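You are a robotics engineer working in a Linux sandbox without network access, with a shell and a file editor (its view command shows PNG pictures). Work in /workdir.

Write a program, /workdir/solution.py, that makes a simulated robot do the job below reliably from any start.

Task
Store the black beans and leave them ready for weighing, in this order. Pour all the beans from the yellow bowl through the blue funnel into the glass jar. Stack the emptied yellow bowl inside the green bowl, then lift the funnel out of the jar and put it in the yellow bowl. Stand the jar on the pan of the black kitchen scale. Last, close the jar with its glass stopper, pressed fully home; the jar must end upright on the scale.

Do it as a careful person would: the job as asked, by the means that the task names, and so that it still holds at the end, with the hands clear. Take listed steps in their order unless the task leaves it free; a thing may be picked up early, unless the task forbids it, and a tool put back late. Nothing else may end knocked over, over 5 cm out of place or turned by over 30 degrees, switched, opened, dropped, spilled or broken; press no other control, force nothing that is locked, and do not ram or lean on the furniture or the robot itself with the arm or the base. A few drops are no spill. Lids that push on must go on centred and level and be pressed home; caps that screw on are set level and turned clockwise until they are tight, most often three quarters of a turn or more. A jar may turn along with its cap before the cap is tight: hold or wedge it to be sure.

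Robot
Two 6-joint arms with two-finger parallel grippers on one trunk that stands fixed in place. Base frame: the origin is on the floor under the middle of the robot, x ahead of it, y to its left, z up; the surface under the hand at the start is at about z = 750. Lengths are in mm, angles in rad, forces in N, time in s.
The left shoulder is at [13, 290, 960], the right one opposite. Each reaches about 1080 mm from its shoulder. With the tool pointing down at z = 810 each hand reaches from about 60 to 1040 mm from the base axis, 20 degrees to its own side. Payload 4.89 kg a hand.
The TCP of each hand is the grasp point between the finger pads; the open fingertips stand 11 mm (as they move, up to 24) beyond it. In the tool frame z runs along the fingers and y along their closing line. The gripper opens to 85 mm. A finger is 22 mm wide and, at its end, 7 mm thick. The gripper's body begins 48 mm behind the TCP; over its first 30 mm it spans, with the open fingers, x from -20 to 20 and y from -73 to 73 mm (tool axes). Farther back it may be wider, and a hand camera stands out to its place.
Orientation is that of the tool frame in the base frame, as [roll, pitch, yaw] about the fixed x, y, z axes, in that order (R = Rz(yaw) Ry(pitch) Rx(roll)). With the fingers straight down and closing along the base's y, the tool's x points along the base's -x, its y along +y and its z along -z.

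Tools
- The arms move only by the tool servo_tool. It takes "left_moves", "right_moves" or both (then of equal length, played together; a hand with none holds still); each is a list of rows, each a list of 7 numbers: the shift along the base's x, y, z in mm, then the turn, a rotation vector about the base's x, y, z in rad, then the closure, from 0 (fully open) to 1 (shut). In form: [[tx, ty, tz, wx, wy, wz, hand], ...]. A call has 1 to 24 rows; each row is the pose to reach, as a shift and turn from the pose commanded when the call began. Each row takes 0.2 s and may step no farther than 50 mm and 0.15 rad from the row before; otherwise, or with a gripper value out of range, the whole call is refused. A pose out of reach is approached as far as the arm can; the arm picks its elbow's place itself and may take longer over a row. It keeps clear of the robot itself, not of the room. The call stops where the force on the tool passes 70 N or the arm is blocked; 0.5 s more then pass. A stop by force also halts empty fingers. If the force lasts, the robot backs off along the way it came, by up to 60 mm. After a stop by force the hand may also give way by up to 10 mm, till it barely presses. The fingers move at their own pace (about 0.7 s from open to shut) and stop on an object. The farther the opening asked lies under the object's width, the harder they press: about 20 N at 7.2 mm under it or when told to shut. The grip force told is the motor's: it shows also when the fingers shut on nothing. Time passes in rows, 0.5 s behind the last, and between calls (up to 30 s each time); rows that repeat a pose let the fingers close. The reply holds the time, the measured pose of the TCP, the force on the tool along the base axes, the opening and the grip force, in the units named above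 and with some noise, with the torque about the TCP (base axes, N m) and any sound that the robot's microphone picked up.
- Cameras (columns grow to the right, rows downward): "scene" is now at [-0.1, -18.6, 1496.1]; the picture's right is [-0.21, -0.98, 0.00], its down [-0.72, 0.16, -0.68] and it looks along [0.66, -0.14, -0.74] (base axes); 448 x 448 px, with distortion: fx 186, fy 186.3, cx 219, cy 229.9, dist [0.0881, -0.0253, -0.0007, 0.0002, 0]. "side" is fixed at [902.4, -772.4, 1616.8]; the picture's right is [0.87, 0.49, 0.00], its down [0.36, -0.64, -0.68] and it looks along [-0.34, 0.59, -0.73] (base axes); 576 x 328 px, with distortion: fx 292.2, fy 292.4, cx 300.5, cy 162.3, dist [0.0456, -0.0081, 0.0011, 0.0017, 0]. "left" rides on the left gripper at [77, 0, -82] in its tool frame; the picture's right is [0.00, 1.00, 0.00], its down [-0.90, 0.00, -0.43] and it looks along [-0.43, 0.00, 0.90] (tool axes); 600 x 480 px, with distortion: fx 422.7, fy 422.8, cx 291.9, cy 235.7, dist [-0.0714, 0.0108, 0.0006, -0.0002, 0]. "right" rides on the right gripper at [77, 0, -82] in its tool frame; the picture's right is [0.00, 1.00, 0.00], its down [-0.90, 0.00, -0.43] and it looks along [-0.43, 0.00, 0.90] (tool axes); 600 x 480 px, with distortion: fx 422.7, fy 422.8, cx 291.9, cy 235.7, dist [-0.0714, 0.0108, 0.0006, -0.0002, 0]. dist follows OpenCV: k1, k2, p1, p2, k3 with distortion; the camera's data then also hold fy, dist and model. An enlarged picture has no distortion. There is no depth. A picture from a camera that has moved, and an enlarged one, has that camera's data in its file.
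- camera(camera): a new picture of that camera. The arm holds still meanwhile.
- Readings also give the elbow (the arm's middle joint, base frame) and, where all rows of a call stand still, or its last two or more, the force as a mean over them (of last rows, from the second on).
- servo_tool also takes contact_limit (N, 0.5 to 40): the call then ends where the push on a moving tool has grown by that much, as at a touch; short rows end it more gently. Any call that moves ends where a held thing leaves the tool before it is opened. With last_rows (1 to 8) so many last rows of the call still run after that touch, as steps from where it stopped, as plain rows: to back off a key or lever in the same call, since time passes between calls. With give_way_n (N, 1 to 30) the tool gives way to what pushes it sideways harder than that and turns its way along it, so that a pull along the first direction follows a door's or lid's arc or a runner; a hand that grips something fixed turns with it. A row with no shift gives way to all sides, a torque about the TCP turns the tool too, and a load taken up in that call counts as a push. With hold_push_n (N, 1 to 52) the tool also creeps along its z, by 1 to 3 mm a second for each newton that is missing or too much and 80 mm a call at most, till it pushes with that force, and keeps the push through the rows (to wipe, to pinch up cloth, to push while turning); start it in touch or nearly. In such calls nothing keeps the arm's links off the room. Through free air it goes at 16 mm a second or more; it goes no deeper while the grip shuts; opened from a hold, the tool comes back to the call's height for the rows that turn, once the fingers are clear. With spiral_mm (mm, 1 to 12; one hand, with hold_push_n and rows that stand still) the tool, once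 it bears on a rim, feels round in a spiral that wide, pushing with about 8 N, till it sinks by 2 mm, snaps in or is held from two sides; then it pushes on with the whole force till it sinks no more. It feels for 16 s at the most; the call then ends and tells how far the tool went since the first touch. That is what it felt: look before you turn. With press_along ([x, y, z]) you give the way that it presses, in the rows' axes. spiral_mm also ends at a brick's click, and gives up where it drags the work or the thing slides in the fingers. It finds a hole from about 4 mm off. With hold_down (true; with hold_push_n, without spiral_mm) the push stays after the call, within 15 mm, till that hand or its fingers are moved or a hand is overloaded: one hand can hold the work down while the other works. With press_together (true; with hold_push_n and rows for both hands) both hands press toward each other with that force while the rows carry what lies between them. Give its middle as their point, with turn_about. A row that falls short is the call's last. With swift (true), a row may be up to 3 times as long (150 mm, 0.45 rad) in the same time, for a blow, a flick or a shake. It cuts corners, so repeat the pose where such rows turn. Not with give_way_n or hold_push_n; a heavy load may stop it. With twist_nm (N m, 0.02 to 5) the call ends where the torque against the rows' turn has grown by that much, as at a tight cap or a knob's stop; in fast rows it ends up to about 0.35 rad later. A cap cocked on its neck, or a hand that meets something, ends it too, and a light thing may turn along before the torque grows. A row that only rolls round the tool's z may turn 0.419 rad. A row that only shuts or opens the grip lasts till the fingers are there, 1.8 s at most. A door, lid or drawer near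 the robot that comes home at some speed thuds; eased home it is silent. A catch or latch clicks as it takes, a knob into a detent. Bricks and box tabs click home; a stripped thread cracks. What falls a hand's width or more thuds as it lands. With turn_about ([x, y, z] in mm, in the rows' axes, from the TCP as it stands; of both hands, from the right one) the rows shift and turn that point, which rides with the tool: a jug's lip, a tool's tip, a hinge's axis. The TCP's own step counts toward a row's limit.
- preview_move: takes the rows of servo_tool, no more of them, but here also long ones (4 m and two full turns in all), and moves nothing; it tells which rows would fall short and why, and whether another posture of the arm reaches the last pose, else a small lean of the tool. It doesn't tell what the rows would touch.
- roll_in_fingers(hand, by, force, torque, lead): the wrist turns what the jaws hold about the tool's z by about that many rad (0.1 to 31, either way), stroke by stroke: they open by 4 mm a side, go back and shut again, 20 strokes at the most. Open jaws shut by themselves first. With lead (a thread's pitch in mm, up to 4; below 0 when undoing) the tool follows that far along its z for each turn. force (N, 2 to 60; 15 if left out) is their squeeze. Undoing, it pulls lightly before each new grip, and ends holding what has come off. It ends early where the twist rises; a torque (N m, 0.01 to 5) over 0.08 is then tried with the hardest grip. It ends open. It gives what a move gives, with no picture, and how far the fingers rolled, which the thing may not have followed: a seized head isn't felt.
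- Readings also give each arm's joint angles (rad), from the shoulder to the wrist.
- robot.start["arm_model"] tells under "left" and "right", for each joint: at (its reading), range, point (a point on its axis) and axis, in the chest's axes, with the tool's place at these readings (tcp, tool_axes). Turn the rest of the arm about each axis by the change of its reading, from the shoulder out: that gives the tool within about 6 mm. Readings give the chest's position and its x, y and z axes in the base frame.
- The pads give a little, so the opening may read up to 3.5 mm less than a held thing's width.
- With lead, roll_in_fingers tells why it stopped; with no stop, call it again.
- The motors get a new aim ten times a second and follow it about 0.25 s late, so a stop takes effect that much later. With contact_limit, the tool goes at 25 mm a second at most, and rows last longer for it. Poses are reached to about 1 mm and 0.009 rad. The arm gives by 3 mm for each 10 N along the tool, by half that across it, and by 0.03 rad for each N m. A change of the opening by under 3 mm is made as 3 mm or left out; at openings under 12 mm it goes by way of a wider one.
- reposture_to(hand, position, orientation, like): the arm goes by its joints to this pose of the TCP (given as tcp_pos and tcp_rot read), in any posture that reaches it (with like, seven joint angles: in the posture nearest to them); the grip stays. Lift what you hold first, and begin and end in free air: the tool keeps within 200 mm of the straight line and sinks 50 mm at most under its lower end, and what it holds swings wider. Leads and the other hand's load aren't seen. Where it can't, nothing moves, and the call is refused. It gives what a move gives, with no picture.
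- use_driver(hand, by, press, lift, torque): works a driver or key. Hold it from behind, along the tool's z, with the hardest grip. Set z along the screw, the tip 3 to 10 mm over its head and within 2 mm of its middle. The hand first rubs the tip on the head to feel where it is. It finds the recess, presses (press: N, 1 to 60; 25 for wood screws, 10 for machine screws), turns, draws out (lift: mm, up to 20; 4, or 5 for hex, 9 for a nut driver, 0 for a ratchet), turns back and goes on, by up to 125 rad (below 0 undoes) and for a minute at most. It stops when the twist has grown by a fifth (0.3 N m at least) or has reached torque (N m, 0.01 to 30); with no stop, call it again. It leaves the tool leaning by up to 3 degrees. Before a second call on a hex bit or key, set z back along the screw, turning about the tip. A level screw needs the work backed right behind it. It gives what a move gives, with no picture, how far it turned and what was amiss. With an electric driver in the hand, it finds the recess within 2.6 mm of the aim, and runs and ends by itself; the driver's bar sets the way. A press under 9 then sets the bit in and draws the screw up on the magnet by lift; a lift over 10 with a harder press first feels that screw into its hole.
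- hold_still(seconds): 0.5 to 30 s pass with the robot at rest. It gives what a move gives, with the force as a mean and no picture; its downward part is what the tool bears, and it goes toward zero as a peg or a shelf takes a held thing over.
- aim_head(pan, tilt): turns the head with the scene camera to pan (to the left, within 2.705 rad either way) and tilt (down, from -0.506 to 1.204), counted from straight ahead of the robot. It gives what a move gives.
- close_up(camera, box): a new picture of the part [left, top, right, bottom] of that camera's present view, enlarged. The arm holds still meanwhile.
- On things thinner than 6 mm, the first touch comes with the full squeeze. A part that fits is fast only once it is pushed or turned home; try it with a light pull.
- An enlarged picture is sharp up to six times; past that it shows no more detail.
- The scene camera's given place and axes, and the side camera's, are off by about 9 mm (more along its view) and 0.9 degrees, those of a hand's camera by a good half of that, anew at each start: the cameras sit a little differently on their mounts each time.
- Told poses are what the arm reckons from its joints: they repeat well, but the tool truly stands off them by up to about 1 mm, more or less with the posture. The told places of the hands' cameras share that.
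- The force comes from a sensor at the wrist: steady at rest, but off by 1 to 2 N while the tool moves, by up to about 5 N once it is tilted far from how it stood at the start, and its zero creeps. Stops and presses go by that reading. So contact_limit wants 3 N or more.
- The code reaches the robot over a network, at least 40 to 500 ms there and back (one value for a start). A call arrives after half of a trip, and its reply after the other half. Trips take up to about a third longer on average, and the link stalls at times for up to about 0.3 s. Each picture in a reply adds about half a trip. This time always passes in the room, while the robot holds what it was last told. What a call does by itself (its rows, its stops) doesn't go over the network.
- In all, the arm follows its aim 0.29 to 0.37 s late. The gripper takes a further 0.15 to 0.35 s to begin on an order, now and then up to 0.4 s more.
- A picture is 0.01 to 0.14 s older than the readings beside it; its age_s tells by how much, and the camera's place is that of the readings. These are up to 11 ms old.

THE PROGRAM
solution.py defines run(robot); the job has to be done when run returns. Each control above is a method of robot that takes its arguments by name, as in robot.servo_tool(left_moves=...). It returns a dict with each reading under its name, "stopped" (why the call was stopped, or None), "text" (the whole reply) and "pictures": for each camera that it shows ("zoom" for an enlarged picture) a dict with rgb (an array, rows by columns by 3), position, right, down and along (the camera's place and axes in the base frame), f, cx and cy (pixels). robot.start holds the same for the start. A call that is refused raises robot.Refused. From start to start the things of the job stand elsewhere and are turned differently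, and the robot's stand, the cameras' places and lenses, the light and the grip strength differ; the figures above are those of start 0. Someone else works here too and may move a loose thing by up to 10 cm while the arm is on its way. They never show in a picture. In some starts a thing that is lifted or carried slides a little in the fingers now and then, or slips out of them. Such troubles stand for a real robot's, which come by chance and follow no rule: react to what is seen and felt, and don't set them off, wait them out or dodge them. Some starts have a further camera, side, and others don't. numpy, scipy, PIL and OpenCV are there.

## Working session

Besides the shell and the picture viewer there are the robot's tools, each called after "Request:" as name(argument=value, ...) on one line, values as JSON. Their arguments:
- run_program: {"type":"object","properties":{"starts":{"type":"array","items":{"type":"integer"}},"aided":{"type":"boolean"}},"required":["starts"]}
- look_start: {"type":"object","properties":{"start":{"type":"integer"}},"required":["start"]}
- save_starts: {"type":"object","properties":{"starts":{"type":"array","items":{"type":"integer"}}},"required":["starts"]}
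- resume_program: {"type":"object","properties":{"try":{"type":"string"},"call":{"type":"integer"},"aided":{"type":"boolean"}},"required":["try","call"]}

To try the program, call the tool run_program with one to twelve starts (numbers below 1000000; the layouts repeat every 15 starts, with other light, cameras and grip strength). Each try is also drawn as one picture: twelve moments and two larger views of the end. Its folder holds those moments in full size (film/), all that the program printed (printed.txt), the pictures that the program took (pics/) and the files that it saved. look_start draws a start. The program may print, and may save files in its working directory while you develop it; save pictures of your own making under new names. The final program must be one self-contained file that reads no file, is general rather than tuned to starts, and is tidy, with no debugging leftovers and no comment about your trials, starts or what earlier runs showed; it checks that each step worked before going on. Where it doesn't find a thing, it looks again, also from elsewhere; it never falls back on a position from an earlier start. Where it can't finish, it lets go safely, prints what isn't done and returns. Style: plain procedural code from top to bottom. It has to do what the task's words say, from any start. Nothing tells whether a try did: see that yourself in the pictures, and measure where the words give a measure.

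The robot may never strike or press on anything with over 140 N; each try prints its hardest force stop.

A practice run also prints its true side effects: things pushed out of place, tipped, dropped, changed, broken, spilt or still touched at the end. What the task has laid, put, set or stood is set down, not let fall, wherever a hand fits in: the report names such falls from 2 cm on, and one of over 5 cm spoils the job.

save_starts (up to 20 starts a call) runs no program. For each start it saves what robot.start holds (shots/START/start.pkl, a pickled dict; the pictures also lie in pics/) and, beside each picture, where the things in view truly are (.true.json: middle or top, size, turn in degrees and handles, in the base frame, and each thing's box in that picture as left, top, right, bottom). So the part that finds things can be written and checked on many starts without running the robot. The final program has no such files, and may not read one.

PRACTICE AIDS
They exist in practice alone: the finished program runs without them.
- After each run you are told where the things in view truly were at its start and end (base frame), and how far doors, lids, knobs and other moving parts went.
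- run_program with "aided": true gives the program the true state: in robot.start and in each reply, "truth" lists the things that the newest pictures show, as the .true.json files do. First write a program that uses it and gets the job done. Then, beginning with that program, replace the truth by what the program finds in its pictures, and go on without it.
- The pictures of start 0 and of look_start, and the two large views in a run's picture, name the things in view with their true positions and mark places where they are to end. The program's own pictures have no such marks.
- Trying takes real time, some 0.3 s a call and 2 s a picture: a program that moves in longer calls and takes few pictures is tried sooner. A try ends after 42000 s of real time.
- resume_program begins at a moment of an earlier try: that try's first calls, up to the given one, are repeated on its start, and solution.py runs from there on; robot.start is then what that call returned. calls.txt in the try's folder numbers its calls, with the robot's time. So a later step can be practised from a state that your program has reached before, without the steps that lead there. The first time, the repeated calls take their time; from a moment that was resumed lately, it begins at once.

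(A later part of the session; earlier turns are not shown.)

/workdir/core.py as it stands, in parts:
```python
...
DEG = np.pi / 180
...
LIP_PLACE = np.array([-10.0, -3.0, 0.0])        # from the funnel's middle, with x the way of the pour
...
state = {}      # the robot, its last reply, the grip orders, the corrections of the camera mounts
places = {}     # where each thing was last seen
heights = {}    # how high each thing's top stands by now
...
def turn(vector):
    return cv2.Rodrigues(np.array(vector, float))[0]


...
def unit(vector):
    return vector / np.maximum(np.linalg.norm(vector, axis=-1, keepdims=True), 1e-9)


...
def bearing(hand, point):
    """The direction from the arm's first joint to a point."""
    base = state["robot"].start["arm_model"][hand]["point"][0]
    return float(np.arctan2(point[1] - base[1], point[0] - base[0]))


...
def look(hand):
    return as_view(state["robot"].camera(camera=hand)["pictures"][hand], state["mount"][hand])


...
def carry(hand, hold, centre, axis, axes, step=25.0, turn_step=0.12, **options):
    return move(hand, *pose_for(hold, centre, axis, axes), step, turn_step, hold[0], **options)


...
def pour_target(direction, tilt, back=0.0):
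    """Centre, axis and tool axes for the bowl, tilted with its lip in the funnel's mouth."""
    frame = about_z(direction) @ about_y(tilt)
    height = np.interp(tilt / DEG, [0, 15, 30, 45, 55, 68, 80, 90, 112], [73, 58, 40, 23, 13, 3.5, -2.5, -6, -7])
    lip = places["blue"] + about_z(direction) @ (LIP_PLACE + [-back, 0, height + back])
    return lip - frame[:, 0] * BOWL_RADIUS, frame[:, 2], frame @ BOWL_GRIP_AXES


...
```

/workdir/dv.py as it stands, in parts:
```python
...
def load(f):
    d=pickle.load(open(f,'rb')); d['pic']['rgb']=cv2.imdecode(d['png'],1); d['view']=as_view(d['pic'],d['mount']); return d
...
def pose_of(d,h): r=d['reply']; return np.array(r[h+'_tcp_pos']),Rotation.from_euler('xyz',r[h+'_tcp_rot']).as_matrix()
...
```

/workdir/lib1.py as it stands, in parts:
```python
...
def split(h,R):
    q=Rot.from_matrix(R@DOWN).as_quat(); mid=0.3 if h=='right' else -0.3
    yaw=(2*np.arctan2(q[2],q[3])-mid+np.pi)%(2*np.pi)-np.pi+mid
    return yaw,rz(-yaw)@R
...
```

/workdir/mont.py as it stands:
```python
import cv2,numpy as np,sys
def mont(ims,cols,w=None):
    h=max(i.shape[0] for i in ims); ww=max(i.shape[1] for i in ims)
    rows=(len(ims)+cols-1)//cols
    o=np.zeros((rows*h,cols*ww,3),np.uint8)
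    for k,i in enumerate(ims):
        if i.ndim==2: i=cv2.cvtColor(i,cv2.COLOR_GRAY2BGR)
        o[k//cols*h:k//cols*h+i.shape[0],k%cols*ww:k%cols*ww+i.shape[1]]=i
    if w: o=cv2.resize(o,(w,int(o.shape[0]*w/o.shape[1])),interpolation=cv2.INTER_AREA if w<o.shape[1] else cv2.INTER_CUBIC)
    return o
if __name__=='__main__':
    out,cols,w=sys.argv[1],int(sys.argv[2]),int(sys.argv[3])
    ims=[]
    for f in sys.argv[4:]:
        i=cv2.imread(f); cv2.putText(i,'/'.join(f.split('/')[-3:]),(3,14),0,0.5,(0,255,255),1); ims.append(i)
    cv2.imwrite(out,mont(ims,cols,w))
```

Request:
run_program(starts=[5,6,7,8,10,11], aided=true)

```text
start 5: the program ran to its end; ended at 308 s after 189 calls; force stops 0; side effects: none; picture: runs/011_start5/film.png
truly, at the start (base frame, mm): bowl middle [648.0, -153.0, 779.0], turned 90.0 degrees; glass jar middle [773.0, -164.0, 806.0], turned 85.0 degrees; green bowl top [609.0, -497.0, 755.0], turned -103.0 degrees; funnel middle [773.0, -168.0, 856.0], turned 90.0 degrees; yellow bowl top [648.0, -153.0, 755.0], turned 90.0 degrees; kitchen scale pan top [470.0, -186.0, 768.0], turned -180.0 degrees; bowl middle [609.0, -497.0, 779.0], turned -103.0 degrees
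truly, at the end (base frame, mm): bowl middle [606.0, -495.0, 793.0], turned 17.0 degrees; glass jar middle [773.0, -164.0, 806.0], turned 85.0 degrees; green bowl top [609.0, -497.0, 755.0], turned -103.0 degrees; funnel middle [608.0, -504.0, 804.0], turned 87.0 degrees; yellow bowl top [604.0, -494.0, 769.0], turned 17.0 degrees; kitchen scale pan top [470.0, -186.0, 768.0], turned -180.0 degrees; bowl middle [609.0, -497.0, 779.0], turned -103.0 degrees
truly, parts that move: kitchen scale tare button slides from 0 (shut) to 2 (open) mm: -0 at the start, -0 to -0 on the way, -0 at the end
7 locate v2 left yellow [645.0, -158.5, 808.0] err [-3.0, -5.5]
17 mount [4.9, 6.3, 2.1, -3.5, -8.3, 22.9] agree 0.9 6
26 locate v6 right yellow [648.0, -155.4, 808.0] err [-0.0, -2.4]
44 mount [3.4, 0.9, 0.9, -0.2, -3.4, 1.1] agree 0.91 13
48 locate v13 right green [609.9, -496.7, 808.0] err [0.9, 0.3]
52 locate v14 right blue [773.5, -163.1, 892.0] err [0.5, 0.9]
54 locate v15 right yellow [648.5, -153.1, 808.0] err [0.5, -0.1]
73 grip right 5.6
85 INHAND v18 yellow bowl [39.9, -43.6, 63.5] tilt None
85 held v19 yellow [10.3, -60.5, 23.2] [-32.3, -18.3, -43.7] tilt 2.1 err ([-0.7, 0.0, -0.2], 2) w 5.6
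147 beans_seen v42 -> True
190 FUNNEL NOT STAYING
194 beans_seen v61 -> False
212 INHAND v62 yellow bowl [37.9, -44.9, 64.0] tilt None
233 PUT v66 yellow bowl [603.0, -494.0, 769.0] tilt None
233 nested v66 -> True
242 spill view v67
246 locate v68 right blue [773.7, -163.5, 892.0] err [0.7, 0.5]
259 grip right 5.3
267 INHAND v71 funnel [-5.0, 36.0, 46.0] tilt 2
272 servo stopped in row 12 (right hand): TOUCH  [] [566.5, -496.9, 847.4] [0.0, -0.2, 1.1] w 5.3 move<carry<lower_into_yellow<move_funnel
281 PUT v72 funnel [608.0, -504.0, 804.0] tilt 5
281 funnel_in_bowl v72 -> True
Not done: the scale was not found
real 373 pics 80

start 6: the program ran to its end; ended at 413 s after 218 calls; force stops 0; side effects: none; picture: runs/011_start6/film.png
truly, at the start (base frame, mm): bowl middle [695.0, 0.0, 779.0], turned 2.0 degrees; glass jar middle [723.0, -207.0, 806.0], turned 85.0 degrees; green bowl top [897.0, -431.0, 755.0], turned 32.0 degrees; funnel middle [723.0, -211.0, 856.0], turned 90.0 degrees; yellow bowl top [695.0, 0.0, 755.0], turned 2.0 degrees; kitchen scale pan top [420.0, -229.0, 768.0], turned -180.0 degrees
truly, at the end (base frame, mm): bowl middle [897.0, -431.0, 788.0], turned -13.0 degrees; glass jar middle [425.0, -229.0, 824.0], turned 86.0 degrees; green bowl top [897.0, -431.0, 755.0], turned 32.0 degrees; funnel middle [893.0, -436.0, 800.0], turned 91.0 degrees; yellow bowl top [897.0, -431.0, 764.0], turned -13.0 degrees; kitchen scale pan top [420.0, -229.0, 768.0], turned -180.0 degrees; glass stopper middle [425.0, -229.0, 890.0], turned 84.0 degrees; kitchen scale middle [420.0, -211.0, 759.0], turned -180.0 degrees
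truly, parts that move: kitchen scale tare button slides from 0 (shut) to 2 (open) mm: -0 at the start, -0 to -0 on the way, -0 at the end
e v6 right yellow [695.5, 5.8, 808.0] err [0.5, 5.8]
60 mount [-2.8, 0.8, 5.7, -3.6, 0.2, 4.6] agree 0.98 10
66 locate v13 right green [896.7, -429.7, 808.0] err [-0.3, 1.3]
69 locate v14 right blue [723.0, -205.0, 892.0] err [-0.0, 2.0]
72 locate v15 right yellow [694.5, 1.6, 808.0] err [-0.5, 1.6]
92 grip right 5.0
106 INHAND v18 yellow bowl [39.7, -43.6, 63.2] tilt None
106 held v19 yellow [10.1, -61.0, 22.4] [-32.8, -19.1, -43.0] tilt 2.2 err ([-0.4, -0.6, 0.4], 2) w 5.0
175 beans_seen v42 -> False
193 held v44 yellow [10.2, -63.4, 22.2] [-32.6, -19.0, -43.1] tilt 1.4 err ([0.5, -2.0, -0.1], 1) w 5.0
196 held v46 yellow [10.2, -61.8, 23.0] [-32.4, -18.4, -43.5] tilt 0.8 err ([0.1, -0.5, -1.1], 1) w 5.0
215 PUT v47 yellow bowl [891.0, -431.0, 767.0] tilt None
215 nested v47 -> True
219 spill view v48
221 locate v49 right blue [723.4, -205.4, 892.0] err [0.4, 1.6]
241 grip right 5.3
250 INHAND v52 funnel [-5.6, 35.7, 46.9] tilt 2
256 servo stopped in row 13 (right hand): TOUCH  [] [854.1, -430.0, 843.2] [-0.4, -0.2, 0.6] w 5.3 move<carry<lower_into_yellow<move_funnel
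266 PUT v53 funnel [893.0, -436.0, 800.0] tilt 1
266 MOVED v53 yellow bowl [891.0, -431.0, 767.0] -> [897.0, -431.0, 764.0] tilt None sight<funnel_in_bowl<move_funnel
266 funnel_in_bowl v53 -> True
284 locate v57 right scale [420.1, -228.4, 768.0] err [0.1, 0.6]
288 locate v58 right jar [722.5, -203.5, 862.0] err [-0.5, 1.5]
299 grip right 80.9
306 INHAND v60 glass jar [-0.4, -0.4, 53.1] tilt 0
315 servo stopped in row 9 (right hand): TOUCH  [] [419.7, -227.9, 876.9] [0.0, 0.4, -3.9] w 80.9 move<shift<move_jar
328 PUT v62 glass jar [420.0, -228.0, 824.0] tilt 0
328 locate v62 right jar [422.8, -226.7, 880.0] err [2.8, 1.3]
330 locate v63 right scale [420.2, -228.5, 768.0] err [0.2, 0.5]
355 locate v67 left stopper [696.6, 213.5, 794.0] err [-1.4, 0.5]
365 grip left 50.8
365 INHAND v69 glass stopper [-1.7, -0.9, 19.8] tilt 0
386 servo stopped in row 7 (left hand): TOUCH  [] [422.7, -227.2, 921.7] [0.0, 0.2, 0.1] w 50.8 move<shift<close_jar
389 servo  15 [] [422.4, -227.2, 921.2] [-2.9, -0.1, 12.1] w 50.8 close_jar
392 servo  30 [] [421.7, -227.5, 920.5] [-5.8, 3.4, 28.3] w 50.8 close_jar
395 servo  50 [] [422.6, -229.3, 916.2] [-6.8, 2.7, 48.9] w 50.8 close_jar
397 servo  2 [] [422.6, -226.9, 914.5] [0.9, 0.7, 0.5] w 50.8 close_jar
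402 MOVED v75 glass jar [420.0, -228.0, 824.0] -> [425.0, -229.0, 824.0] tilt 0 close_jar
402 PUT v75 glass stopper [425.0, -229.0, 890.0] tilt 0
real 448 pics 76

start 7: the program ran to its end; ended at 439 s after 219 calls; force stops 0; side effects: none; picture: runs/011_start7/film.png
truly, at the start (base frame, mm): bowl middle [715.0, 49.0, 779.0], turned 115.0 degrees; glass jar middle [723.0, -163.0, 806.0], turned 85.0 degrees; green bowl top [663.0, -446.0, 755.0], turned -14.0 degrees; funnel middle [723.0, -167.0, 856.0], turned 90.0 degrees; yellow bowl top [715.0, 49.0, 755.0], turned 115.0 degrees; kitchen scale pan top [420.0, -185.0, 768.0], turned -180.0 degrees; kitchen scale middle [420.0, -167.0, 759.0], turned -180.0 degrees
truly, at the end (base frame, mm): bowl middle [661.0, -447.0, 791.0], turned 103.0 degrees; glass jar middle [422.0, -185.0, 824.0], turned 86.0 degrees; green bowl top [663.0, -447.0, 755.0], turned -13.0 degrees; funnel middle [661.0, -450.0, 803.0], turned 91.0 degrees; yellow bowl top [659.0, -447.0, 767.0], turned 103.0 degrees; kitchen scale pan top [420.0, -185.0, 768.0], turned 180.0 degrees; glass stopper middle [424.0, -184.0, 898.0], turned 90.0 degrees
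truly, parts that move: kitchen scale tare button slides from 0 (shut) to 2 (open) mm: -0 at the start, -0 to -0 on the way, -0 at the end
, 49.3, 808.0] err [0.7, 0.3]
95 grip right 4.8
108 INHAND v18 yellow bowl [40.6, -43.4, 62.5] tilt None
108 held v19 yellow [9.7, -59.7, 22.6] [-33.2, -19.1, -42.6] tilt 2.9 err ([-1.0, -1.1, -0.1], 2) w 4.8
113 held v21 yellow [9.4, -59.6, 22.3] [-33.2, -19.2, -42.6] tilt 29.8 err ([-1.2, -1.4, 0.8], 29) w 4.8
122 held v25 yellow [9.1, -60.0, 21.7] [-33.0, -19.0, -42.8] tilt 62.3 err ([-1.5, -1.3, 0.7], 62) w 4.8
130 held v27 yellow [9.4, -60.6, 21.7] [-33.0, -19.1, -42.8] tilt 69.8 err ([-1.7, -1.0, 0.8], 69) w 4.8
137 held v29 yellow [9.5, -61.3, 21.0] [-33.6, -18.7, -42.5] tilt 76.9 err ([-0.6, 0.2, 1.9], 75) w 4.8
148 INHAND v32 yellow bowl [38.8, -44.8, 62.8] tilt None
176 held v41 yellow [9.1, -61.7, 20.8] [-33.8, -17.9, -42.7] tilt 111.9 err ([-0.9, 1.2, 1.4], 110) w 4.8
182 beans_seen v42 -> False
201 held v44 yellow [9.4, -61.4, 22.7] [-32.9, -18.8, -43.0] tilt 1.4 err ([-0.8, -0.5, -0.7], 2) w 4.8
225 PUT v47 yellow bowl [659.0, -447.0, 767.0] tilt None
225 nested v47 -> True
229 spill view v48
232 locate v49 right blue [724.1, -162.8, 892.0] err [1.1, 0.2]
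254 grip right 5.3
262 INHAND v52 funnel [-4.4, 35.1, 47.2] tilt 2
268 servo stopped in row 12 (right hand): TOUCH  [] [619.9, -445.9, 845.9] [0.2, 0.2, 1.3] w 5.3 move<carry<lower_into_yellow<move_funnel
278 PUT v53 funnel [661.0, -450.0, 803.0] tilt 3
278 funnel_in_bowl v53 -> True
301 locate v58 right scale [421.0, -184.6, 768.0] err [1.0, 0.4]
306 locate v59 right jar [721.6, -161.6, 862.0] err [-1.4, 0.4]
319 grip right 80.9
327 INHAND v61 glass jar [-0.3, 0.6, 52.9] tilt 0
336 servo stopped in row 9 (right hand): TOUCH  [] [420.8, -184.4, 876.8] [0.0, 0.5, -1.0] w 80.9 move<shift<move_jar
349 PUT v63 glass jar [421.0, -185.0, 824.0] tilt 0
349 locate v63 right jar [424.4, -183.5, 880.0] err [3.4, 1.5]
352 locate v64 right scale [421.1, -184.7, 768.0] err [1.1, 0.3]
379 locate v68 left stopper [696.7, 263.3, 794.0] err [-1.3, 0.3]
390 grip left 50.9
390 INHAND v70 glass stopper [-3.1, 0.2, 20.6] tilt 0
412 servo stopped in row 7 (left hand): TOUCH  [] [425.0, -183.5, 922.4] [-0.5, -0.6, 1.7] w 50.9 move<shift<close_jar
416 servo  15 [] [425.0, -183.7, 922.1] [-2.3, 0.7, 13.1] w 50.9 close_jar
419 servo  30 [] [423.5, -184.3, 920.7] [-7.3, 1.0, 27.0] w 50.9 close_jar
422 servo  50 [] [423.0, -184.7, 919.7] [-11.5, 6.4, 49.6] w 50.9 close_jar
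425 servo  2 [] [424.6, -183.2, 921.5] [-0.9, -2.1, 1.9] w 50.9 close_jar
429 PUT v76 glass stopper [424.0, -184.0, 898.0] tilt 15
real 469 pics 77

start 8: the program ran to its end; ended at 368 s after 217 calls; force stops 0; side effects: something was spilt; picture: runs/011_start8/film.png
truly, at the start (base frame, mm): bowl middle [784.0, 45.0, 779.0], turned 25.0 degrees; glass jar middle [773.0, -125.0, 806.0], turned 85.0 degrees; green bowl top [834.0, -301.0, 755.0], turned 95.0 degrees; funnel middle [773.0, -129.0, 856.0], turned 90.0 degrees; yellow bowl top [784.0, 45.0, 755.0], turned 25.0 degrees; kitchen scale pan top [470.0, -147.0, 768.0], turned -180.0 degrees; kitchen scale tare button middle [415.0, -43.0, 769.0], slid to -0.0 (shut 0.0, open 2.0)
truly, at the end (base frame, mm): bowl middle [836.0, -302.0, 788.0], turned 27.0 degrees; glass jar middle [472.0, -147.0, 824.0], turned 86.0 degrees; green bowl top [836.0, -301.0, 755.0], turned 95.0 degrees; funnel middle [833.0, -304.0, 801.0], turned 90.0 degrees; yellow bowl top [835.0, -302.0, 764.0], turned 27.0 degrees; kitchen scale pan top [470.0, -147.0, 768.0], turned -180.0 degrees; glass stopper middle [472.0, -147.0, 890.0], turned 87.0 degrees
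truly, parts that move: kitchen scale tare button slides from 0 (shut) to 2 (open) mm: -0 at the start, -0 to -0 on the way, -0 at the end
5 locate v1 left yellow [787.8, 41.3, 808.0] err [3.8, -3.7]
15 mount [2.4, 2.2, -2.3, 6.8, 10.7, 4.7] agree 0.96 5
25 locate v5 right yellow [790.5, 46.9, 808.0] err [6.5, 1.9]
48 mount [-4.4, -2.4, 7.6, 0.8, 0.4, -0.2] agree 0.92 11
52 locate v12 right green [834.6, -299.4, 808.0] err [0.6, 1.6]
54 locate v13 right blue [773.6, -122.1, 892.0] err [0.6, 2.9]
56 locate v14 right yellow [784.8, 48.0, 808.0] err [0.8, 3.0]
75 grip right 6.0
87 INHAND v17 yellow bowl [41.1, -43.5, 59.1] tilt None
87 held v18 yellow [9.3, -62.7, 21.3] [-33.7, -18.6, -42.4] tilt 3.4 err ([0.7, 2.2, -0.2], 3) w 6.0
94 INHAND v21 yellow bowl [40.4, -43.4, 61.2] tilt None
129 INHAND v35 yellow bowl [37.7, -44.2, 61.9] tilt None
148 INHAND v41 yellow bowl [40.2, -43.8, 61.3] tilt None
148 beans_seen v41 -> False
164 held v43 yellow [8.3, -62.0, 20.5] [-33.5, -20.3, -41.8] tilt 3.0 err ([-0.5, 1.5, 1.0], 2) w 6.0
185 PUT v46 yellow bowl [835.0, -302.0, 764.0] tilt None
185 nested v46 -> True
188 spill view v47
190 locate v48 right blue [774.4, -123.0, 892.0] err [1.4, 2.0]
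208 grip right 5.2
214 INHAND v51 funnel [-5.0, 35.5, 47.0] tilt 2
220 servo stopped in row 13 (right hand): TOUCH  [] [794.1, -299.0, 843.0] [0.5, -0.2, 0.8] w 5.2 move<carry<lower_into_yellow<move_funnel
229 PUT v52 funnel [833.0, -304.0, 801.0] tilt 1
229 funnel_in_bowl v52 -> True
234 locate v55 right scale [471.8, -145.7, 768.0] err [1.8, 1.3]
238 locate v56 right jar [774.3, -121.6, 862.0] err [1.3, 2.4]
249 grip right 80.8
260 INHAND v58 glass jar [0.6, -0.6, 53.1] tilt 0
268 servo stopped in row 10 (right hand): TOUCH  [] [472.1, -145.7, 877.4] [0.8, -0.3, -2.4] w 80.8 move<shift<move_jar
279 PUT v60 glass jar [471.0, -146.0, 824.0] tilt 0
279 locate v60 right jar [475.4, -145.1, 880.0] err [4.4, 0.9]
281 locate v61 right scale [471.4, -145.2, 768.0] err [1.4, 1.8]
316 locate v67 left stopper [749.8, 214.0, 794.0] err [1.8, 1.0]
327 grip left 50.8
327 INHAND v69 glass stopper [-2.5, 0.0, 19.9] tilt 0
344 servo stopped in row 7 (left hand): TOUCH  [] [475.5, -144.9, 922.3] [-0.4, 0.1, 1.4] w 50.8 move<shift<close_jar
348 servo  15 [] [475.3, -145.0, 922.0] [-3.6, 2.9, 15.2] w 50.8 close_jar
350 servo  30 [] [475.4, -145.7, 921.4] [-6.1, 4.8, 28.9] w 50.8 close_jar
353 servo  50 [] [475.5, -146.0, 920.9] [-9.0, 5.8, 48.7] w 50.8 close_jar
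356 servo  2 [] [475.7, -144.5, 922.0] [-0.6, 0.5, 0.5] w 50.8 close_jar
359 PUT v75 glass stopper [472.0, -147.0, 890.0] tilt 0
real 419 pics 76

start 10: the program ran to its end; ended at 417 s after 257 calls; force stops 0; side effects: none; picture: runs/011_start10/film.png
truly, at the start (base frame, mm): bowl middle [598.0, -38.0, 779.0], turned 90.0 degrees; glass jar middle [723.0, -49.0, 806.0], turned 85.0 degrees; green bowl top [705.0, -395.0, 755.0], turned 87.0 degrees; funnel middle [723.0, -53.0, 856.0], turned 90.0 degrees; yellow bowl top [598.0, -38.0, 755.0], turned 90.0 degrees; kitchen scale pan top [420.0, -71.0, 768.0], turned -180.0 degrees
truly, at the end (base frame, mm): bowl middle [703.0, -394.0, 790.0], turned 64.0 degrees; glass jar middle [422.0, -70.0, 824.0], turned 82.0 degrees; green bowl top [705.0, -395.0, 755.0], turned 87.0 degrees; funnel middle [703.0, -400.0, 802.0], turned 91.0 degrees; yellow bowl top [702.0, -394.0, 766.0], turned 64.0 degrees; kitchen scale pan top [420.0, -71.0, 768.0], turned -180.0 degrees; glass stopper middle [422.0, -70.0, 888.0], turned 90.0 degrees
truly, parts that move: kitchen scale tare button slides from 0 (shut) to 2 (open) mm: -0 at the start, -0 to -0 on the way, -0 at the end
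r ([-0.9, -1.1, 1.0], 5) w 4.2
165 held v50 yellow [8.4, -61.2, 24.4] [-30.0, -18.9, -45.0] tilt 50.0 err ([-0.3, 0.2, 2.0], 49) w 4.2
175 held v54 yellow [8.7, -61.6, 24.1] [-29.8, -18.8, -45.2] tilt 70.0 err ([-0.6, 0.5, 2.2], 70) w 4.2
180 held v56 yellow [8.8, -61.5, 24.2] [-30.1, -18.6, -45.1] tilt 76.4 err ([-0.1, 0.6, 2.2], 76) w 4.2
185 held v58 yellow [9.0, -61.6, 23.9] [-29.9, -18.4, -45.3] tilt 80.5 err ([-0.7, 0.7, 1.8], 80) w 4.2
190 held v60 yellow [8.8, -61.8, 23.8] [-30.0, -18.4, -45.2] tilt 86.3 err ([0.1, 0.4, 2.2], 85) w 4.2
194 held v62 yellow [8.8, -62.0, 23.9] [-30.3, -18.2, -45.1] tilt 91.4 err ([0.0, 1.1, 2.2], 90) w 4.2
199 held v64 yellow [9.4, -61.5, 23.9] [-29.7, -18.1, -45.5] tilt 96.4 err ([-0.6, 0.7, 2.3], 96) w 4.2
214 held v68 yellow [7.9, -61.3, 25.1] [-29.8, -17.8, -45.6] tilt 112.0 err ([0.1, 0.2, 0.4], 111) w 4.2
219 beans_seen v69 -> False
236 held v71 yellow [10.0, -61.6, 25.5] [-29.6, -19.5, -45.0] tilt 1.9 err ([0.1, -0.8, 0.3], 2) w 4.2
256 PUT v74 yellow bowl [701.0, -394.0, 766.0] tilt None
256 nested v74 -> True
264 spill view v75
267 locate v76 right blue [721.9, -47.6, 892.0] err [-1.1, 1.4]
280 grip right 5.3
287 INHAND v79 funnel [-4.8, 35.4, 47.2] tilt 2
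292 servo stopped in row 12 (right hand): TOUCH  [] [661.8, -393.6, 844.8] [0.2, 0.0, -0.4] w 5.3 move<carry<lower_into_yellow<move_funnel
301 PUT v80 funnel [703.0, -400.0, 802.0] tilt 4
301 funnel_in_bowl v80 -> True
304 locate v81 right scale [417.8, -70.4, 768.0] err [-2.2, 0.6]
308 locate v82 right jar [721.1, -46.5, 862.0] err [-0.9, 1.5]
320 grip right 80.9
326 INHAND v84 glass jar [-1.9, -0.4, 56.0] tilt 0
334 servo stopped in row 8 (right hand): TOUCH  [] [417.5, -70.3, 880.3] [0.4, 0.3, -3.8] w 80.6 move<shift<move_jar
346 PUT v86 glass jar [420.0, -71.0, 824.0] tilt 0
346 locate v86 right jar [421.4, -70.1, 880.0] err [1.4, 0.9]
347 locate v87 right scale [417.6, -70.3, 768.0] err [-2.4, 0.7]
368 locate v91 left stopper [697.4, 312.3, 794.0] err [-0.6, -0.7]
377 grip left 50.9
377 INHAND v93 glass stopper [0.1, 0.8, 20.3] tilt 0
396 servo stopped in row 13 (left hand): TOUCH  [] [421.6, -70.4, 910.6] [-0.4, -0.3, 0.9] w 50.9 move<shift<close_jar
399 servo  15 [] [421.8, -70.7, 910.4] [-2.2, 1.4, 13.8] w 50.9 close_jar
402 servo  30 ['heard: snap'] [421.7, -70.3, 908.8] [-5.2, 5.2, 29.7] w 50.9 close_jar
404 servo  2 [] [421.7, -70.2, 908.9] [-0.4, 0.4, 0.4] w 50.9 close_jar
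408 PUT v99 glass stopper [422.0, -70.0, 888.0] tilt 0
real 491 pics 100

start 11: the program ran to its end; ended at 380 s after 232 calls; force stops 0; side effects: none; picture: runs/011_start11/film.png
truly, at the start (base frame, mm): bowl middle [648.0, 22.0, 779.0], turned 90.0 degrees; glass jar middle [773.0, 11.0, 806.0], turned 85.0 degrees; green bowl top [555.0, -298.0, 755.0], turned 24.0 degrees; funnel middle [773.0, 7.0, 856.0], turned 90.0 degrees; yellow bowl top [648.0, 22.0, 755.0], turned 90.0 degrees; kitchen scale pan top [470.0, -11.0, 768.0], turned -180.0 degrees; bowl middle [555.0, -298.0, 779.0], turned 24.0 degrees
truly, at the end (base frame, mm): bowl middle [554.0, -297.0, 792.0], turned 82.0 degrees; glass jar middle [473.0, -12.0, 824.0], turned 85.0 degrees; green bowl top [555.0, -298.0, 755.0], turned 22.0 degrees; funnel middle [552.0, -303.0, 804.0], turned 89.0 degrees; yellow bowl top [553.0, -297.0, 768.0], turned 82.0 degrees; kitchen scale pan top [470.0, -11.0, 768.0], turned 180.0 degrees; bowl middle [555.0, -298.0, 779.0], turned 22.0 degrees
truly, parts that move: kitchen scale tare button slides from 0 (shut) to 2 (open) mm: -0 at the start, -0 to -0 on the way, -0 at the end
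6 locate v1 left yellow [644.2, 25.0, 808.0] err [-3.8, 3.0]
25 mount [-4.1, 0.6, 7.9, -2.3, 5.1, -2.7] agree 0.75 13
34 locate v8 right yellow [649.3, 19.1, 808.0] err [1.3, -2.9]
53 mount [0.9, -4.2, 3.8, -6.6, 4.4, -6.4] agree 0.93 12
57 locate v15 right green [554.1, -298.4, 808.0] err [-0.9, -0.4]
60 locate v16 right blue [772.4, 11.1, 892.0] err [-0.6, 0.1]
62 locate v17 right yellow [647.2, 21.6, 808.0] err [-0.8, -0.4]
86 locate v20 right yellow [646.9, 21.6, 808.0] err [-1.1, -0.4]
100 grip right 5.2
111 INHAND v23 yellow bowl [40.6, -43.9, 62.9] tilt None
111 held v24 yellow [9.3, -60.6, 23.4] [-34.2, -18.9, -42.0] tilt 4.0 err ([-0.5, -1.1, 0.1], 3) w 5.2
173 beans_seen v47 -> False
191 INHAND v48 yellow bowl [35.6, -43.4, 68.5] tilt None
191 held v49 yellow [8.8, -61.0, 26.3] [-29.7, -19.3, -45.1] tilt 5.6 err ([-0.4, -1.0, -0.2], 6) w 4.4
210 PUT v52 yellow bowl [553.0, -297.0, 768.0] tilt None
210 nested v52 -> True
213 spill view v53
217 locate v54 right blue [772.4, 10.2, 892.0] err [-0.6, -0.8]
236 grip right 5.2
244 INHAND v57 funnel [-4.4, 36.2, 45.9] tilt 2
249 servo stopped in row 12 (right hand): TOUCH  [] [511.7, -297.6, 846.1] [0.4, 0.1, 0.3] w 5.2 move<carry<lower_into_yellow<move_funnel
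257 PUT v58 funnel [552.0, -303.0, 804.0] tilt 2
257 funnel_in_bowl v58 -> True
269 locate v61 right scale [468.9, -11.3, 768.0] err [-1.1, -0.3]
272 locate v62 right jar [769.9, 10.2, 862.0] err [-2.1, -0.8]
282 grip right 80.8
288 INHAND v64 glass jar [-0.8, -0.1, 52.7] tilt 0
296 servo stopped in row 9 (right hand): TOUCH  [] [468.7, -11.5, 876.8] [-0.1, -0.1, -3.4] w 80.8 move<shift<move_jar
307 PUT v66 glass jar [470.0, -12.0, 824.0] tilt 0
307 locate v66 right jar [472.2, -11.8, 880.0] err [2.2, 0.2]
309 locate v67 right scale [469.1, -11.5, 768.0] err [-0.9, -0.5]
330 locate v71 left stopper [749.4, 263.3, 794.0] err [1.4, 0.3]
340 grip left 50.8
340 INHAND v73 glass stopper [-0.9, 1.0, 20.1] tilt 0
357 servo stopped in row 7 (left hand): TOUCH  [] [472.5, -11.5, 922.0] [0.6, -0.1, 0.6] w 50.8 move<shift<close_jar
360 servo  15 [] [472.4, -11.7, 921.6] [-3.2, 1.9, 13.1] w 50.8 close_jar
363 servo  30 [] [473.1, -12.6, 921.0] [-6.3, 3.9, 30.0] w 50.8 close_jar
365 servo  50 [] [471.4, -13.3, 917.8] [-13.0, 3.7, 47.9] w 50.8 close_jar
368 servo  2 [] [472.0, -12.4, 919.4] [0.4, 0.4, 0.3] w 50.8 close_jar
371 PUT v79 glass stopper [473.0, -12.0, 896.0] tilt 11
real 428 pics 80
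```

```bash
cd /workdir && sed -n 1,22p runs/011_start10/printed.txt | cut -c1-200; python3 dv.py 11 4 2000 5/67 6/48 7/48 8/47 10/75 11/53 5/42 5/59:b 8/29 8/31 8/33 8/35
```

```text
5 locate v1 left yellow [599.3, -39.4, 808.0] err [1.3, -1.4]
25 mount [0.9, -2.1, -2.3, -2.8, -1.2, -0.9] agree 0.84 15
34 locate v8 right yellow [599.8, -35.3, 808.0] err [1.8, 2.7]
54 mount [-1.5, -4.0, -0.8, -2.1, -1.3, -9.9] agree 0.85 12
58 locate v15 right green [703.9, -394.1, 808.0] err [-1.1, 0.9]
61 locate v16 right blue [721.6, -47.5, 892.0] err [-1.4, 1.5]
63 locate v17 right yellow [596.2, -37.0, 808.0] err [-1.8, 1.0]
81 grip right 4.6
92 INHAND v20 yellow bowl [41.0, -42.6, 63.9] tilt None
92 held v21 yellow [9.8, -60.4, 23.4] [-32.9, -19.8, -42.5] tilt 2.6 err ([-0.3, -0.8, 1.1], 2) w 4.9
102 held v27 yellow [9.8, -61.0, 22.9] [-32.8, -19.5, -42.8] tilt 61.5 err ([-0.8, 0.3, 1.9], 61) w 4.9
110 INHAND v28 yellow bowl [38.7, -43.3, 64.1] tilt None
119 held v33 yellow [9.6, -61.7, 22.3] [-33.0, -18.6, -43.0] tilt 80.5 err ([-0.3, 1.3, 2.4], 80) w 4.6
133 held v39 yellow [9.6, -61.7, 21.8] [-33.1, -17.8, -43.3] tilt 96.9 err ([-0.3, 1.1, 2.0], 96) w 4.6
147 held v43 yellow [7.8, -61.3, 23.3] [-33.0, -17.4, -43.5] tilt 112.4 err ([0.8, 0.4, 0.7], 112) w 4.6
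152 beans_seen v44 -> True
157 INHAND v45 yellow bowl [36.4, -44.1, 68.2] tilt None
157 held v46 yellow [8.5, -60.6, 24.9] [-29.8, -18.8, -45.2] tilt 4.2 err ([-0.9, -1.1, 1.0], 5) w 4.2
165 held v50 yellow [8.4, -61.2, 24.4] [-30.0, -18.9, -45.0] tilt 50.0 err ([-0.3, 0.2, 2.0], 49) w 4.2
175 held v54 yellow [8.7, -61.6, 24.1] [-29.8, -18.8, -45.2] tilt 70.0 err ([-0.6, 0.5, 2.2], 70) w 4.2
180 held v56 yellow [8.8, -61.5, 24.2] [-30.1, -18.6, -45.1] tilt 76.4 err ([-0.1, 0.6, 2.2], 76) w 4.2
185 held v58 yellow [9.0, -61.6, 23.9] [-29.9, -18.4, -45.3] tilt 80.5 err ([-0.7, 0.7, 1.8], 80) w 4.2
```

View /workdir/v/a.png

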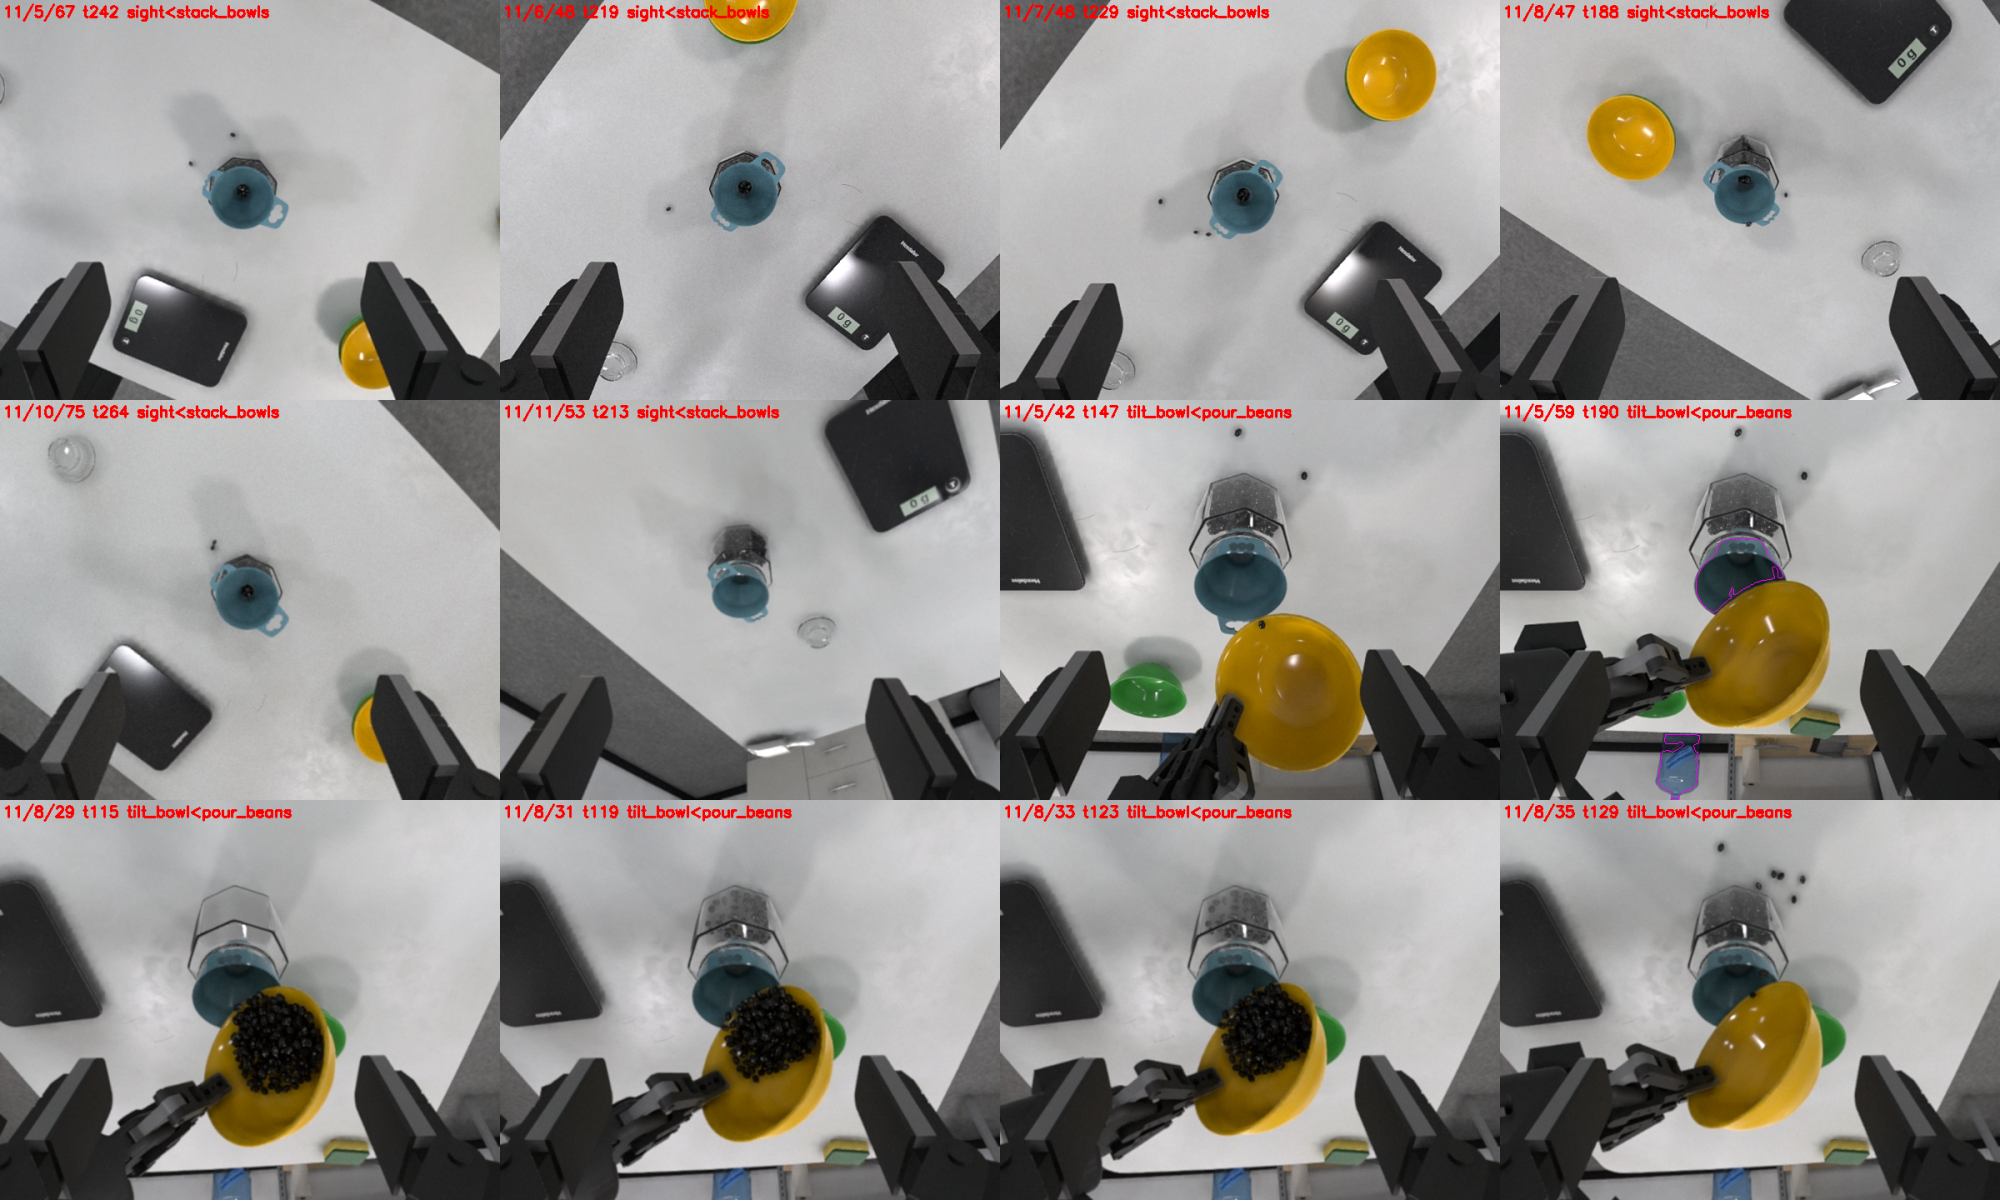

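```bash
cd /workdir && cat > mkex.py <<'E'
# builds an experiment solution.py that goes on from the picture vN of a try
import sys,pickle,glob,numpy as np
run,start,n,body=int(sys.argv[1]),int(sys.argv[2]),int(sys.argv[3]),sys.argv[4]
dirn=f'runs/{run:03d}_start{start}'
d=pickle.load(open(f'{dirn}/v{n:03d}.pkl','rb')); st=pickle.load(open(f'shots/{start%15}/start.pkl' if start>54 else f'shots/{start}/start.pkl','rb'))
mounts={}
for k in range(1,n+1):
    e=pickle.load(open(f'{dirn}/v{k:03d}.pkl','rb')); mounts[e['hand']]=e['mount'].tolist()
cams=[l.split() for l in open(dirn+'/calls.txt') if l.split()[-1]=='camera']
print('resume call',cams[n-1])
keep={k:st[k] for k in ('arm_model','chest position','chest axes')}
r=d['reply']; cl={h:(1.0 if r[h+'_gripper_force']>3 else float(np.clip(1-r[h+'_grip_width']/85,0,1))) for h in('left','right')}
pre=f'''
class _R:
    def __init__(s,r): s.r=r; s.start=dict(r.start); s.start.update({keep!r})
    def __getattr__(s,n): return getattr(s.r,n)
def _setup(robot):
    state.update(robot=_R(robot),reply={ {k:v for k,v in r.items()}!r},closure={cl!r},mount={{k:np.array(v) for k,v in {mounts!r}.items()}})
    places.update({{k:np.array(v) for k,v in { {k:v.tolist() for k,v in d['places'].items()}!r}.items()}}); heights.update({ {k:float(v) for k,v in d['heights'].items()}!r})
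'''
open('solution.py','w').write(open('core.py').read()+open('src/dev.py').read()+pre+open(body).read())
E
cat > ex1.py <<'E'
def run(robot):
    _setup(robot)
    hold=np.array([9.3,-62.0,21.3]),unit(np.array([-33.7,-18.6,-42.4])); direction=bearing('right',places['blue'])+104*DEG
    global LIP_PLACE; LIP_PLACE=np.array([-18.,-1,0])
    carry("right", hold, *pour_target(direction, 30*DEG), 15, 0.04)
    for t in list(range(40,60,4))+list(range(60,104,2)):
        carry("right", hold, *pour_target(direction, t*DEG,1.5), 15, 0.006 if t>60 else 0.02); look('right')
    look('left')
E
python3 mkex.py 11 8 18 ex1.py
```

```text
resume call ['49', '87.1', 's', 'camera']
```

Request:
resume_program(try="011_start8", call=49)

```text
start 8: the program ran to its end; ended at 155 s after 56 calls; force stops 0; side effects: yellow bowl tipped; yellow bowl is still touched; something was spilt; picture: runs/012_start8/film.png
truly, at the start (base frame, mm): bowl middle [784.0, 45.0, 779.0], turned 25.0 degrees; glass jar middle [773.0, -125.0, 806.0], turned 85.0 degrees; green bowl top [834.0, -301.0, 755.0], turned 95.0 degrees; funnel middle [773.0, -129.0, 856.0], turned 90.0 degrees; yellow bowl top [784.0, 45.0, 755.0], turned 25.0 degrees; kitchen scale pan top [470.0, -147.0, 768.0], turned -180.0 degrees; kitchen scale tare button middle [415.0, -43.0, 769.0], slid to -0.0 (shut 0.0, open 2.0)
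truly, at the end (base frame, mm): bowl middle [795.0, -150.0, 957.0], turned 26.0 degrees; glass jar middle [773.0, -125.0, 806.0], turned 85.0 degrees; green bowl top [834.0, -301.0, 755.0], turned 95.0 degrees; funnel middle [773.0, -129.0, 856.0], turned 89.0 degrees; yellow bowl top [809.0, -168.0, 962.0], turned 26.0 degrees; kitchen scale pan top [470.0, -147.0, 768.0], turned -180.0 degrees; bowl middle [834.0, -301.0, 779.0], turned 95.0 degrees; kitchen scale middle [470.0, -129.0, 759.0], turned -180.0 degrees; glass stopper middle [748.0, 213.0, 772.0], turned 90.0 degrees
truly, parts that move: kitchen scale tare button slides from 0 (shut) to 2 (open) mm: -0 at the start, -0 to -0 on the way, -0 at the end
```

```bash
cd /workdir && cat > t14.py <<'E'
from dv import *
run,start=int(sys.argv[1]),int(sys.argv[2]); ims=[]; prev=None
for f in sorted(glob.glob(f'runs/{run:03d}_start{start}/v*.pkl')):
    d=load(f); p,R=pose_of(d,'right'); t=np.arccos((R@unit(np.array([-33.7,-18.6,-42.4])))[2])/DEG
    im=np.clip(d['view']['image'][...,::-1]**0.7*230,0,255).astype(np.uint8)
    im=cv2.resize(im[120:480,0:360] if d['hand']=='right' else im[0:400,100:500],(280,280),interpolation=cv2.INTER_AREA)
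    cv2.putText(im,'%.0f t%.0f'%(t,d['reply']['time']),(3,20),0,0.7,(0,0,255),2); ims.append(im)
cv2.imwrite('v/a.png',mont(ims,7))
E
python3 t14.py 12 8
```

```text
(no output)
```

View /workdir/v/a.png

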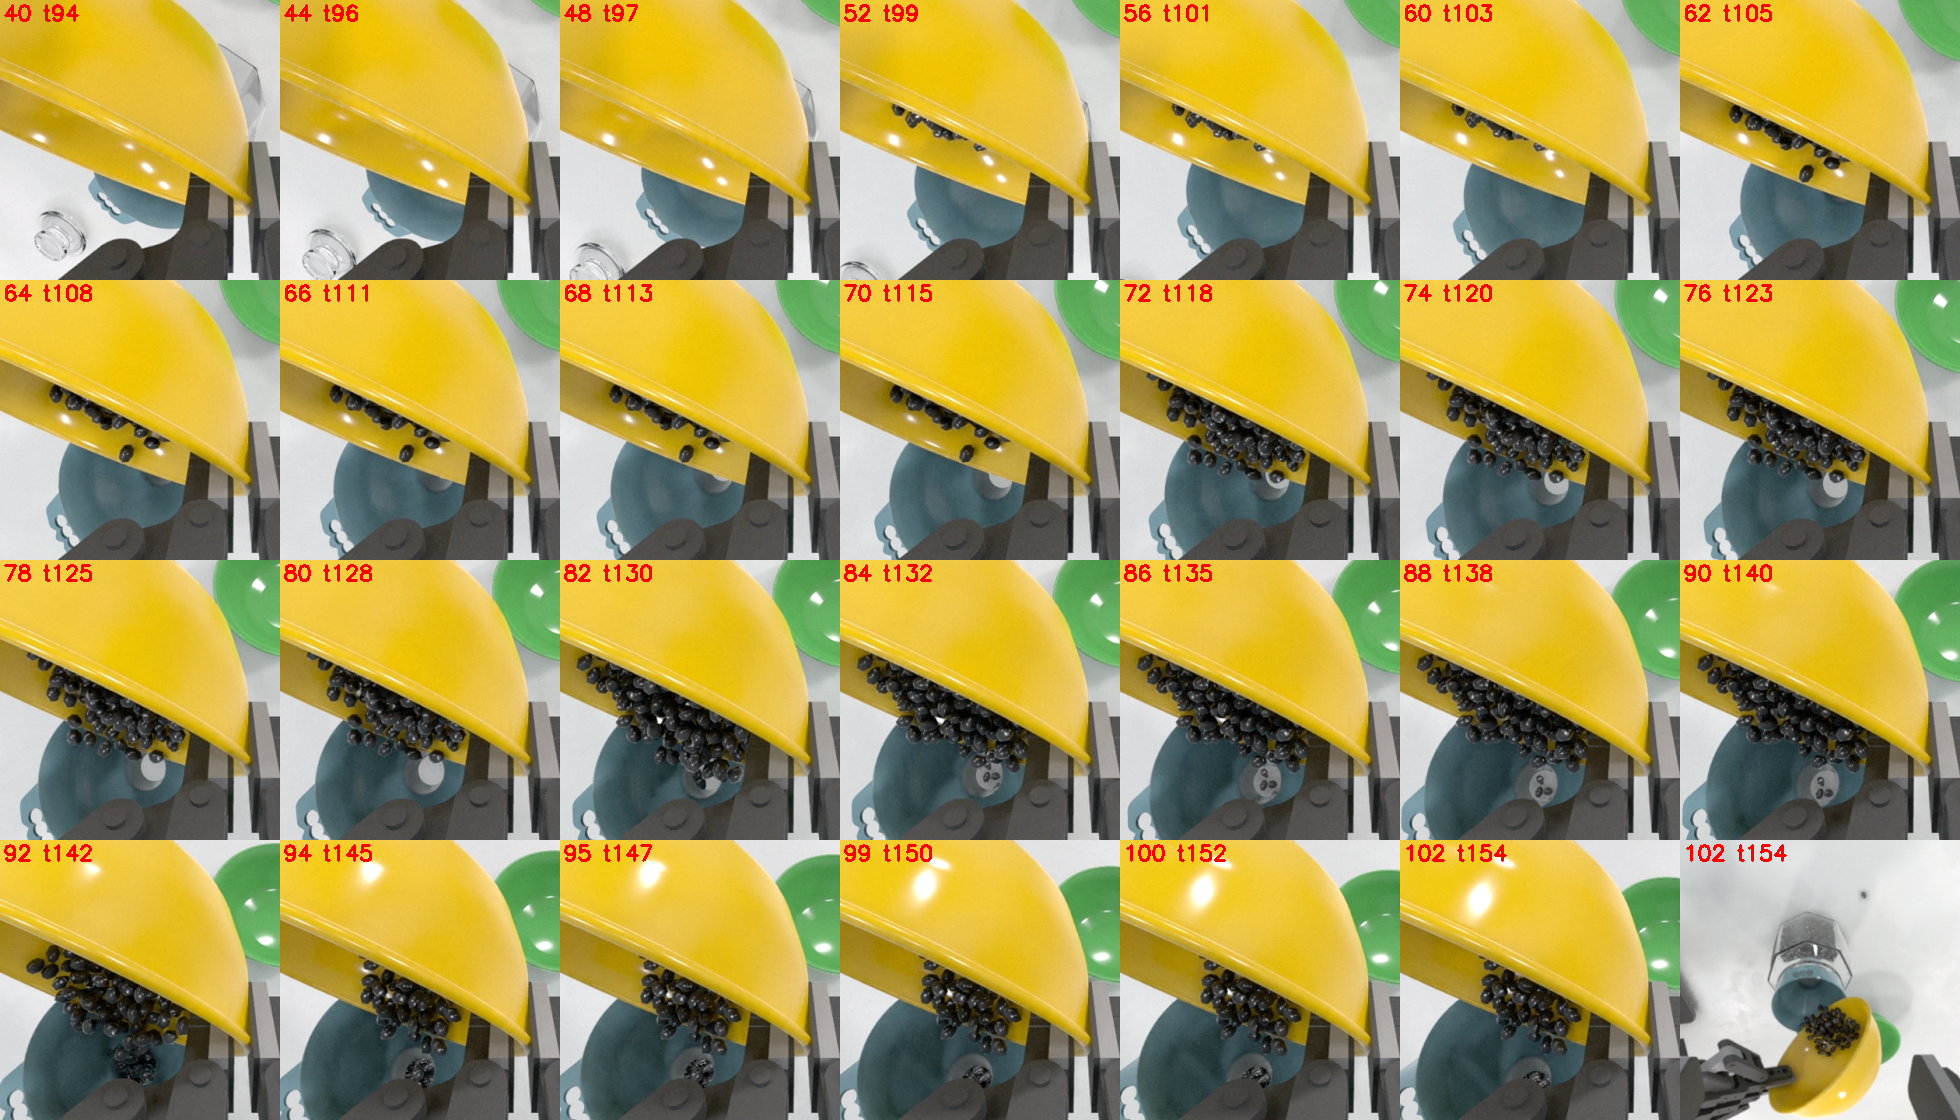

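```bash
cd /workdir && cat > ex1.py <<'E'
def run(robot):
    _setup(robot)
    hold=np.array([9.3,-62.0,21.3]),unit(np.array([-33.7,-18.6,-42.4])); direction=bearing('right',places['blue'])+104*DEG
    global LIP_PLACE; LIP_PLACE=np.array([-18.,-1,0])
    carry("right", hold, *pour_target(direction, 30*DEG), 15, 0.04)
    carry("right", hold, *pour_target(direction, 50*DEG), 15, 0.04)
    for k,t in enumerate(list(range(55,70,3))+list(np.arange(70,104,1.5))):
        c,a,R=pour_target(direction, t*DEG,1.5)
        carry("right", hold, c,a,turn(a*6*DEG*(-1)**k)@R, 15, 0.075); look('right')
    look('left')
E
python3 mkex.py 11 8 18 ex1.py
```

```text
resume call ['49', '87.1', 's', 'camera']
```

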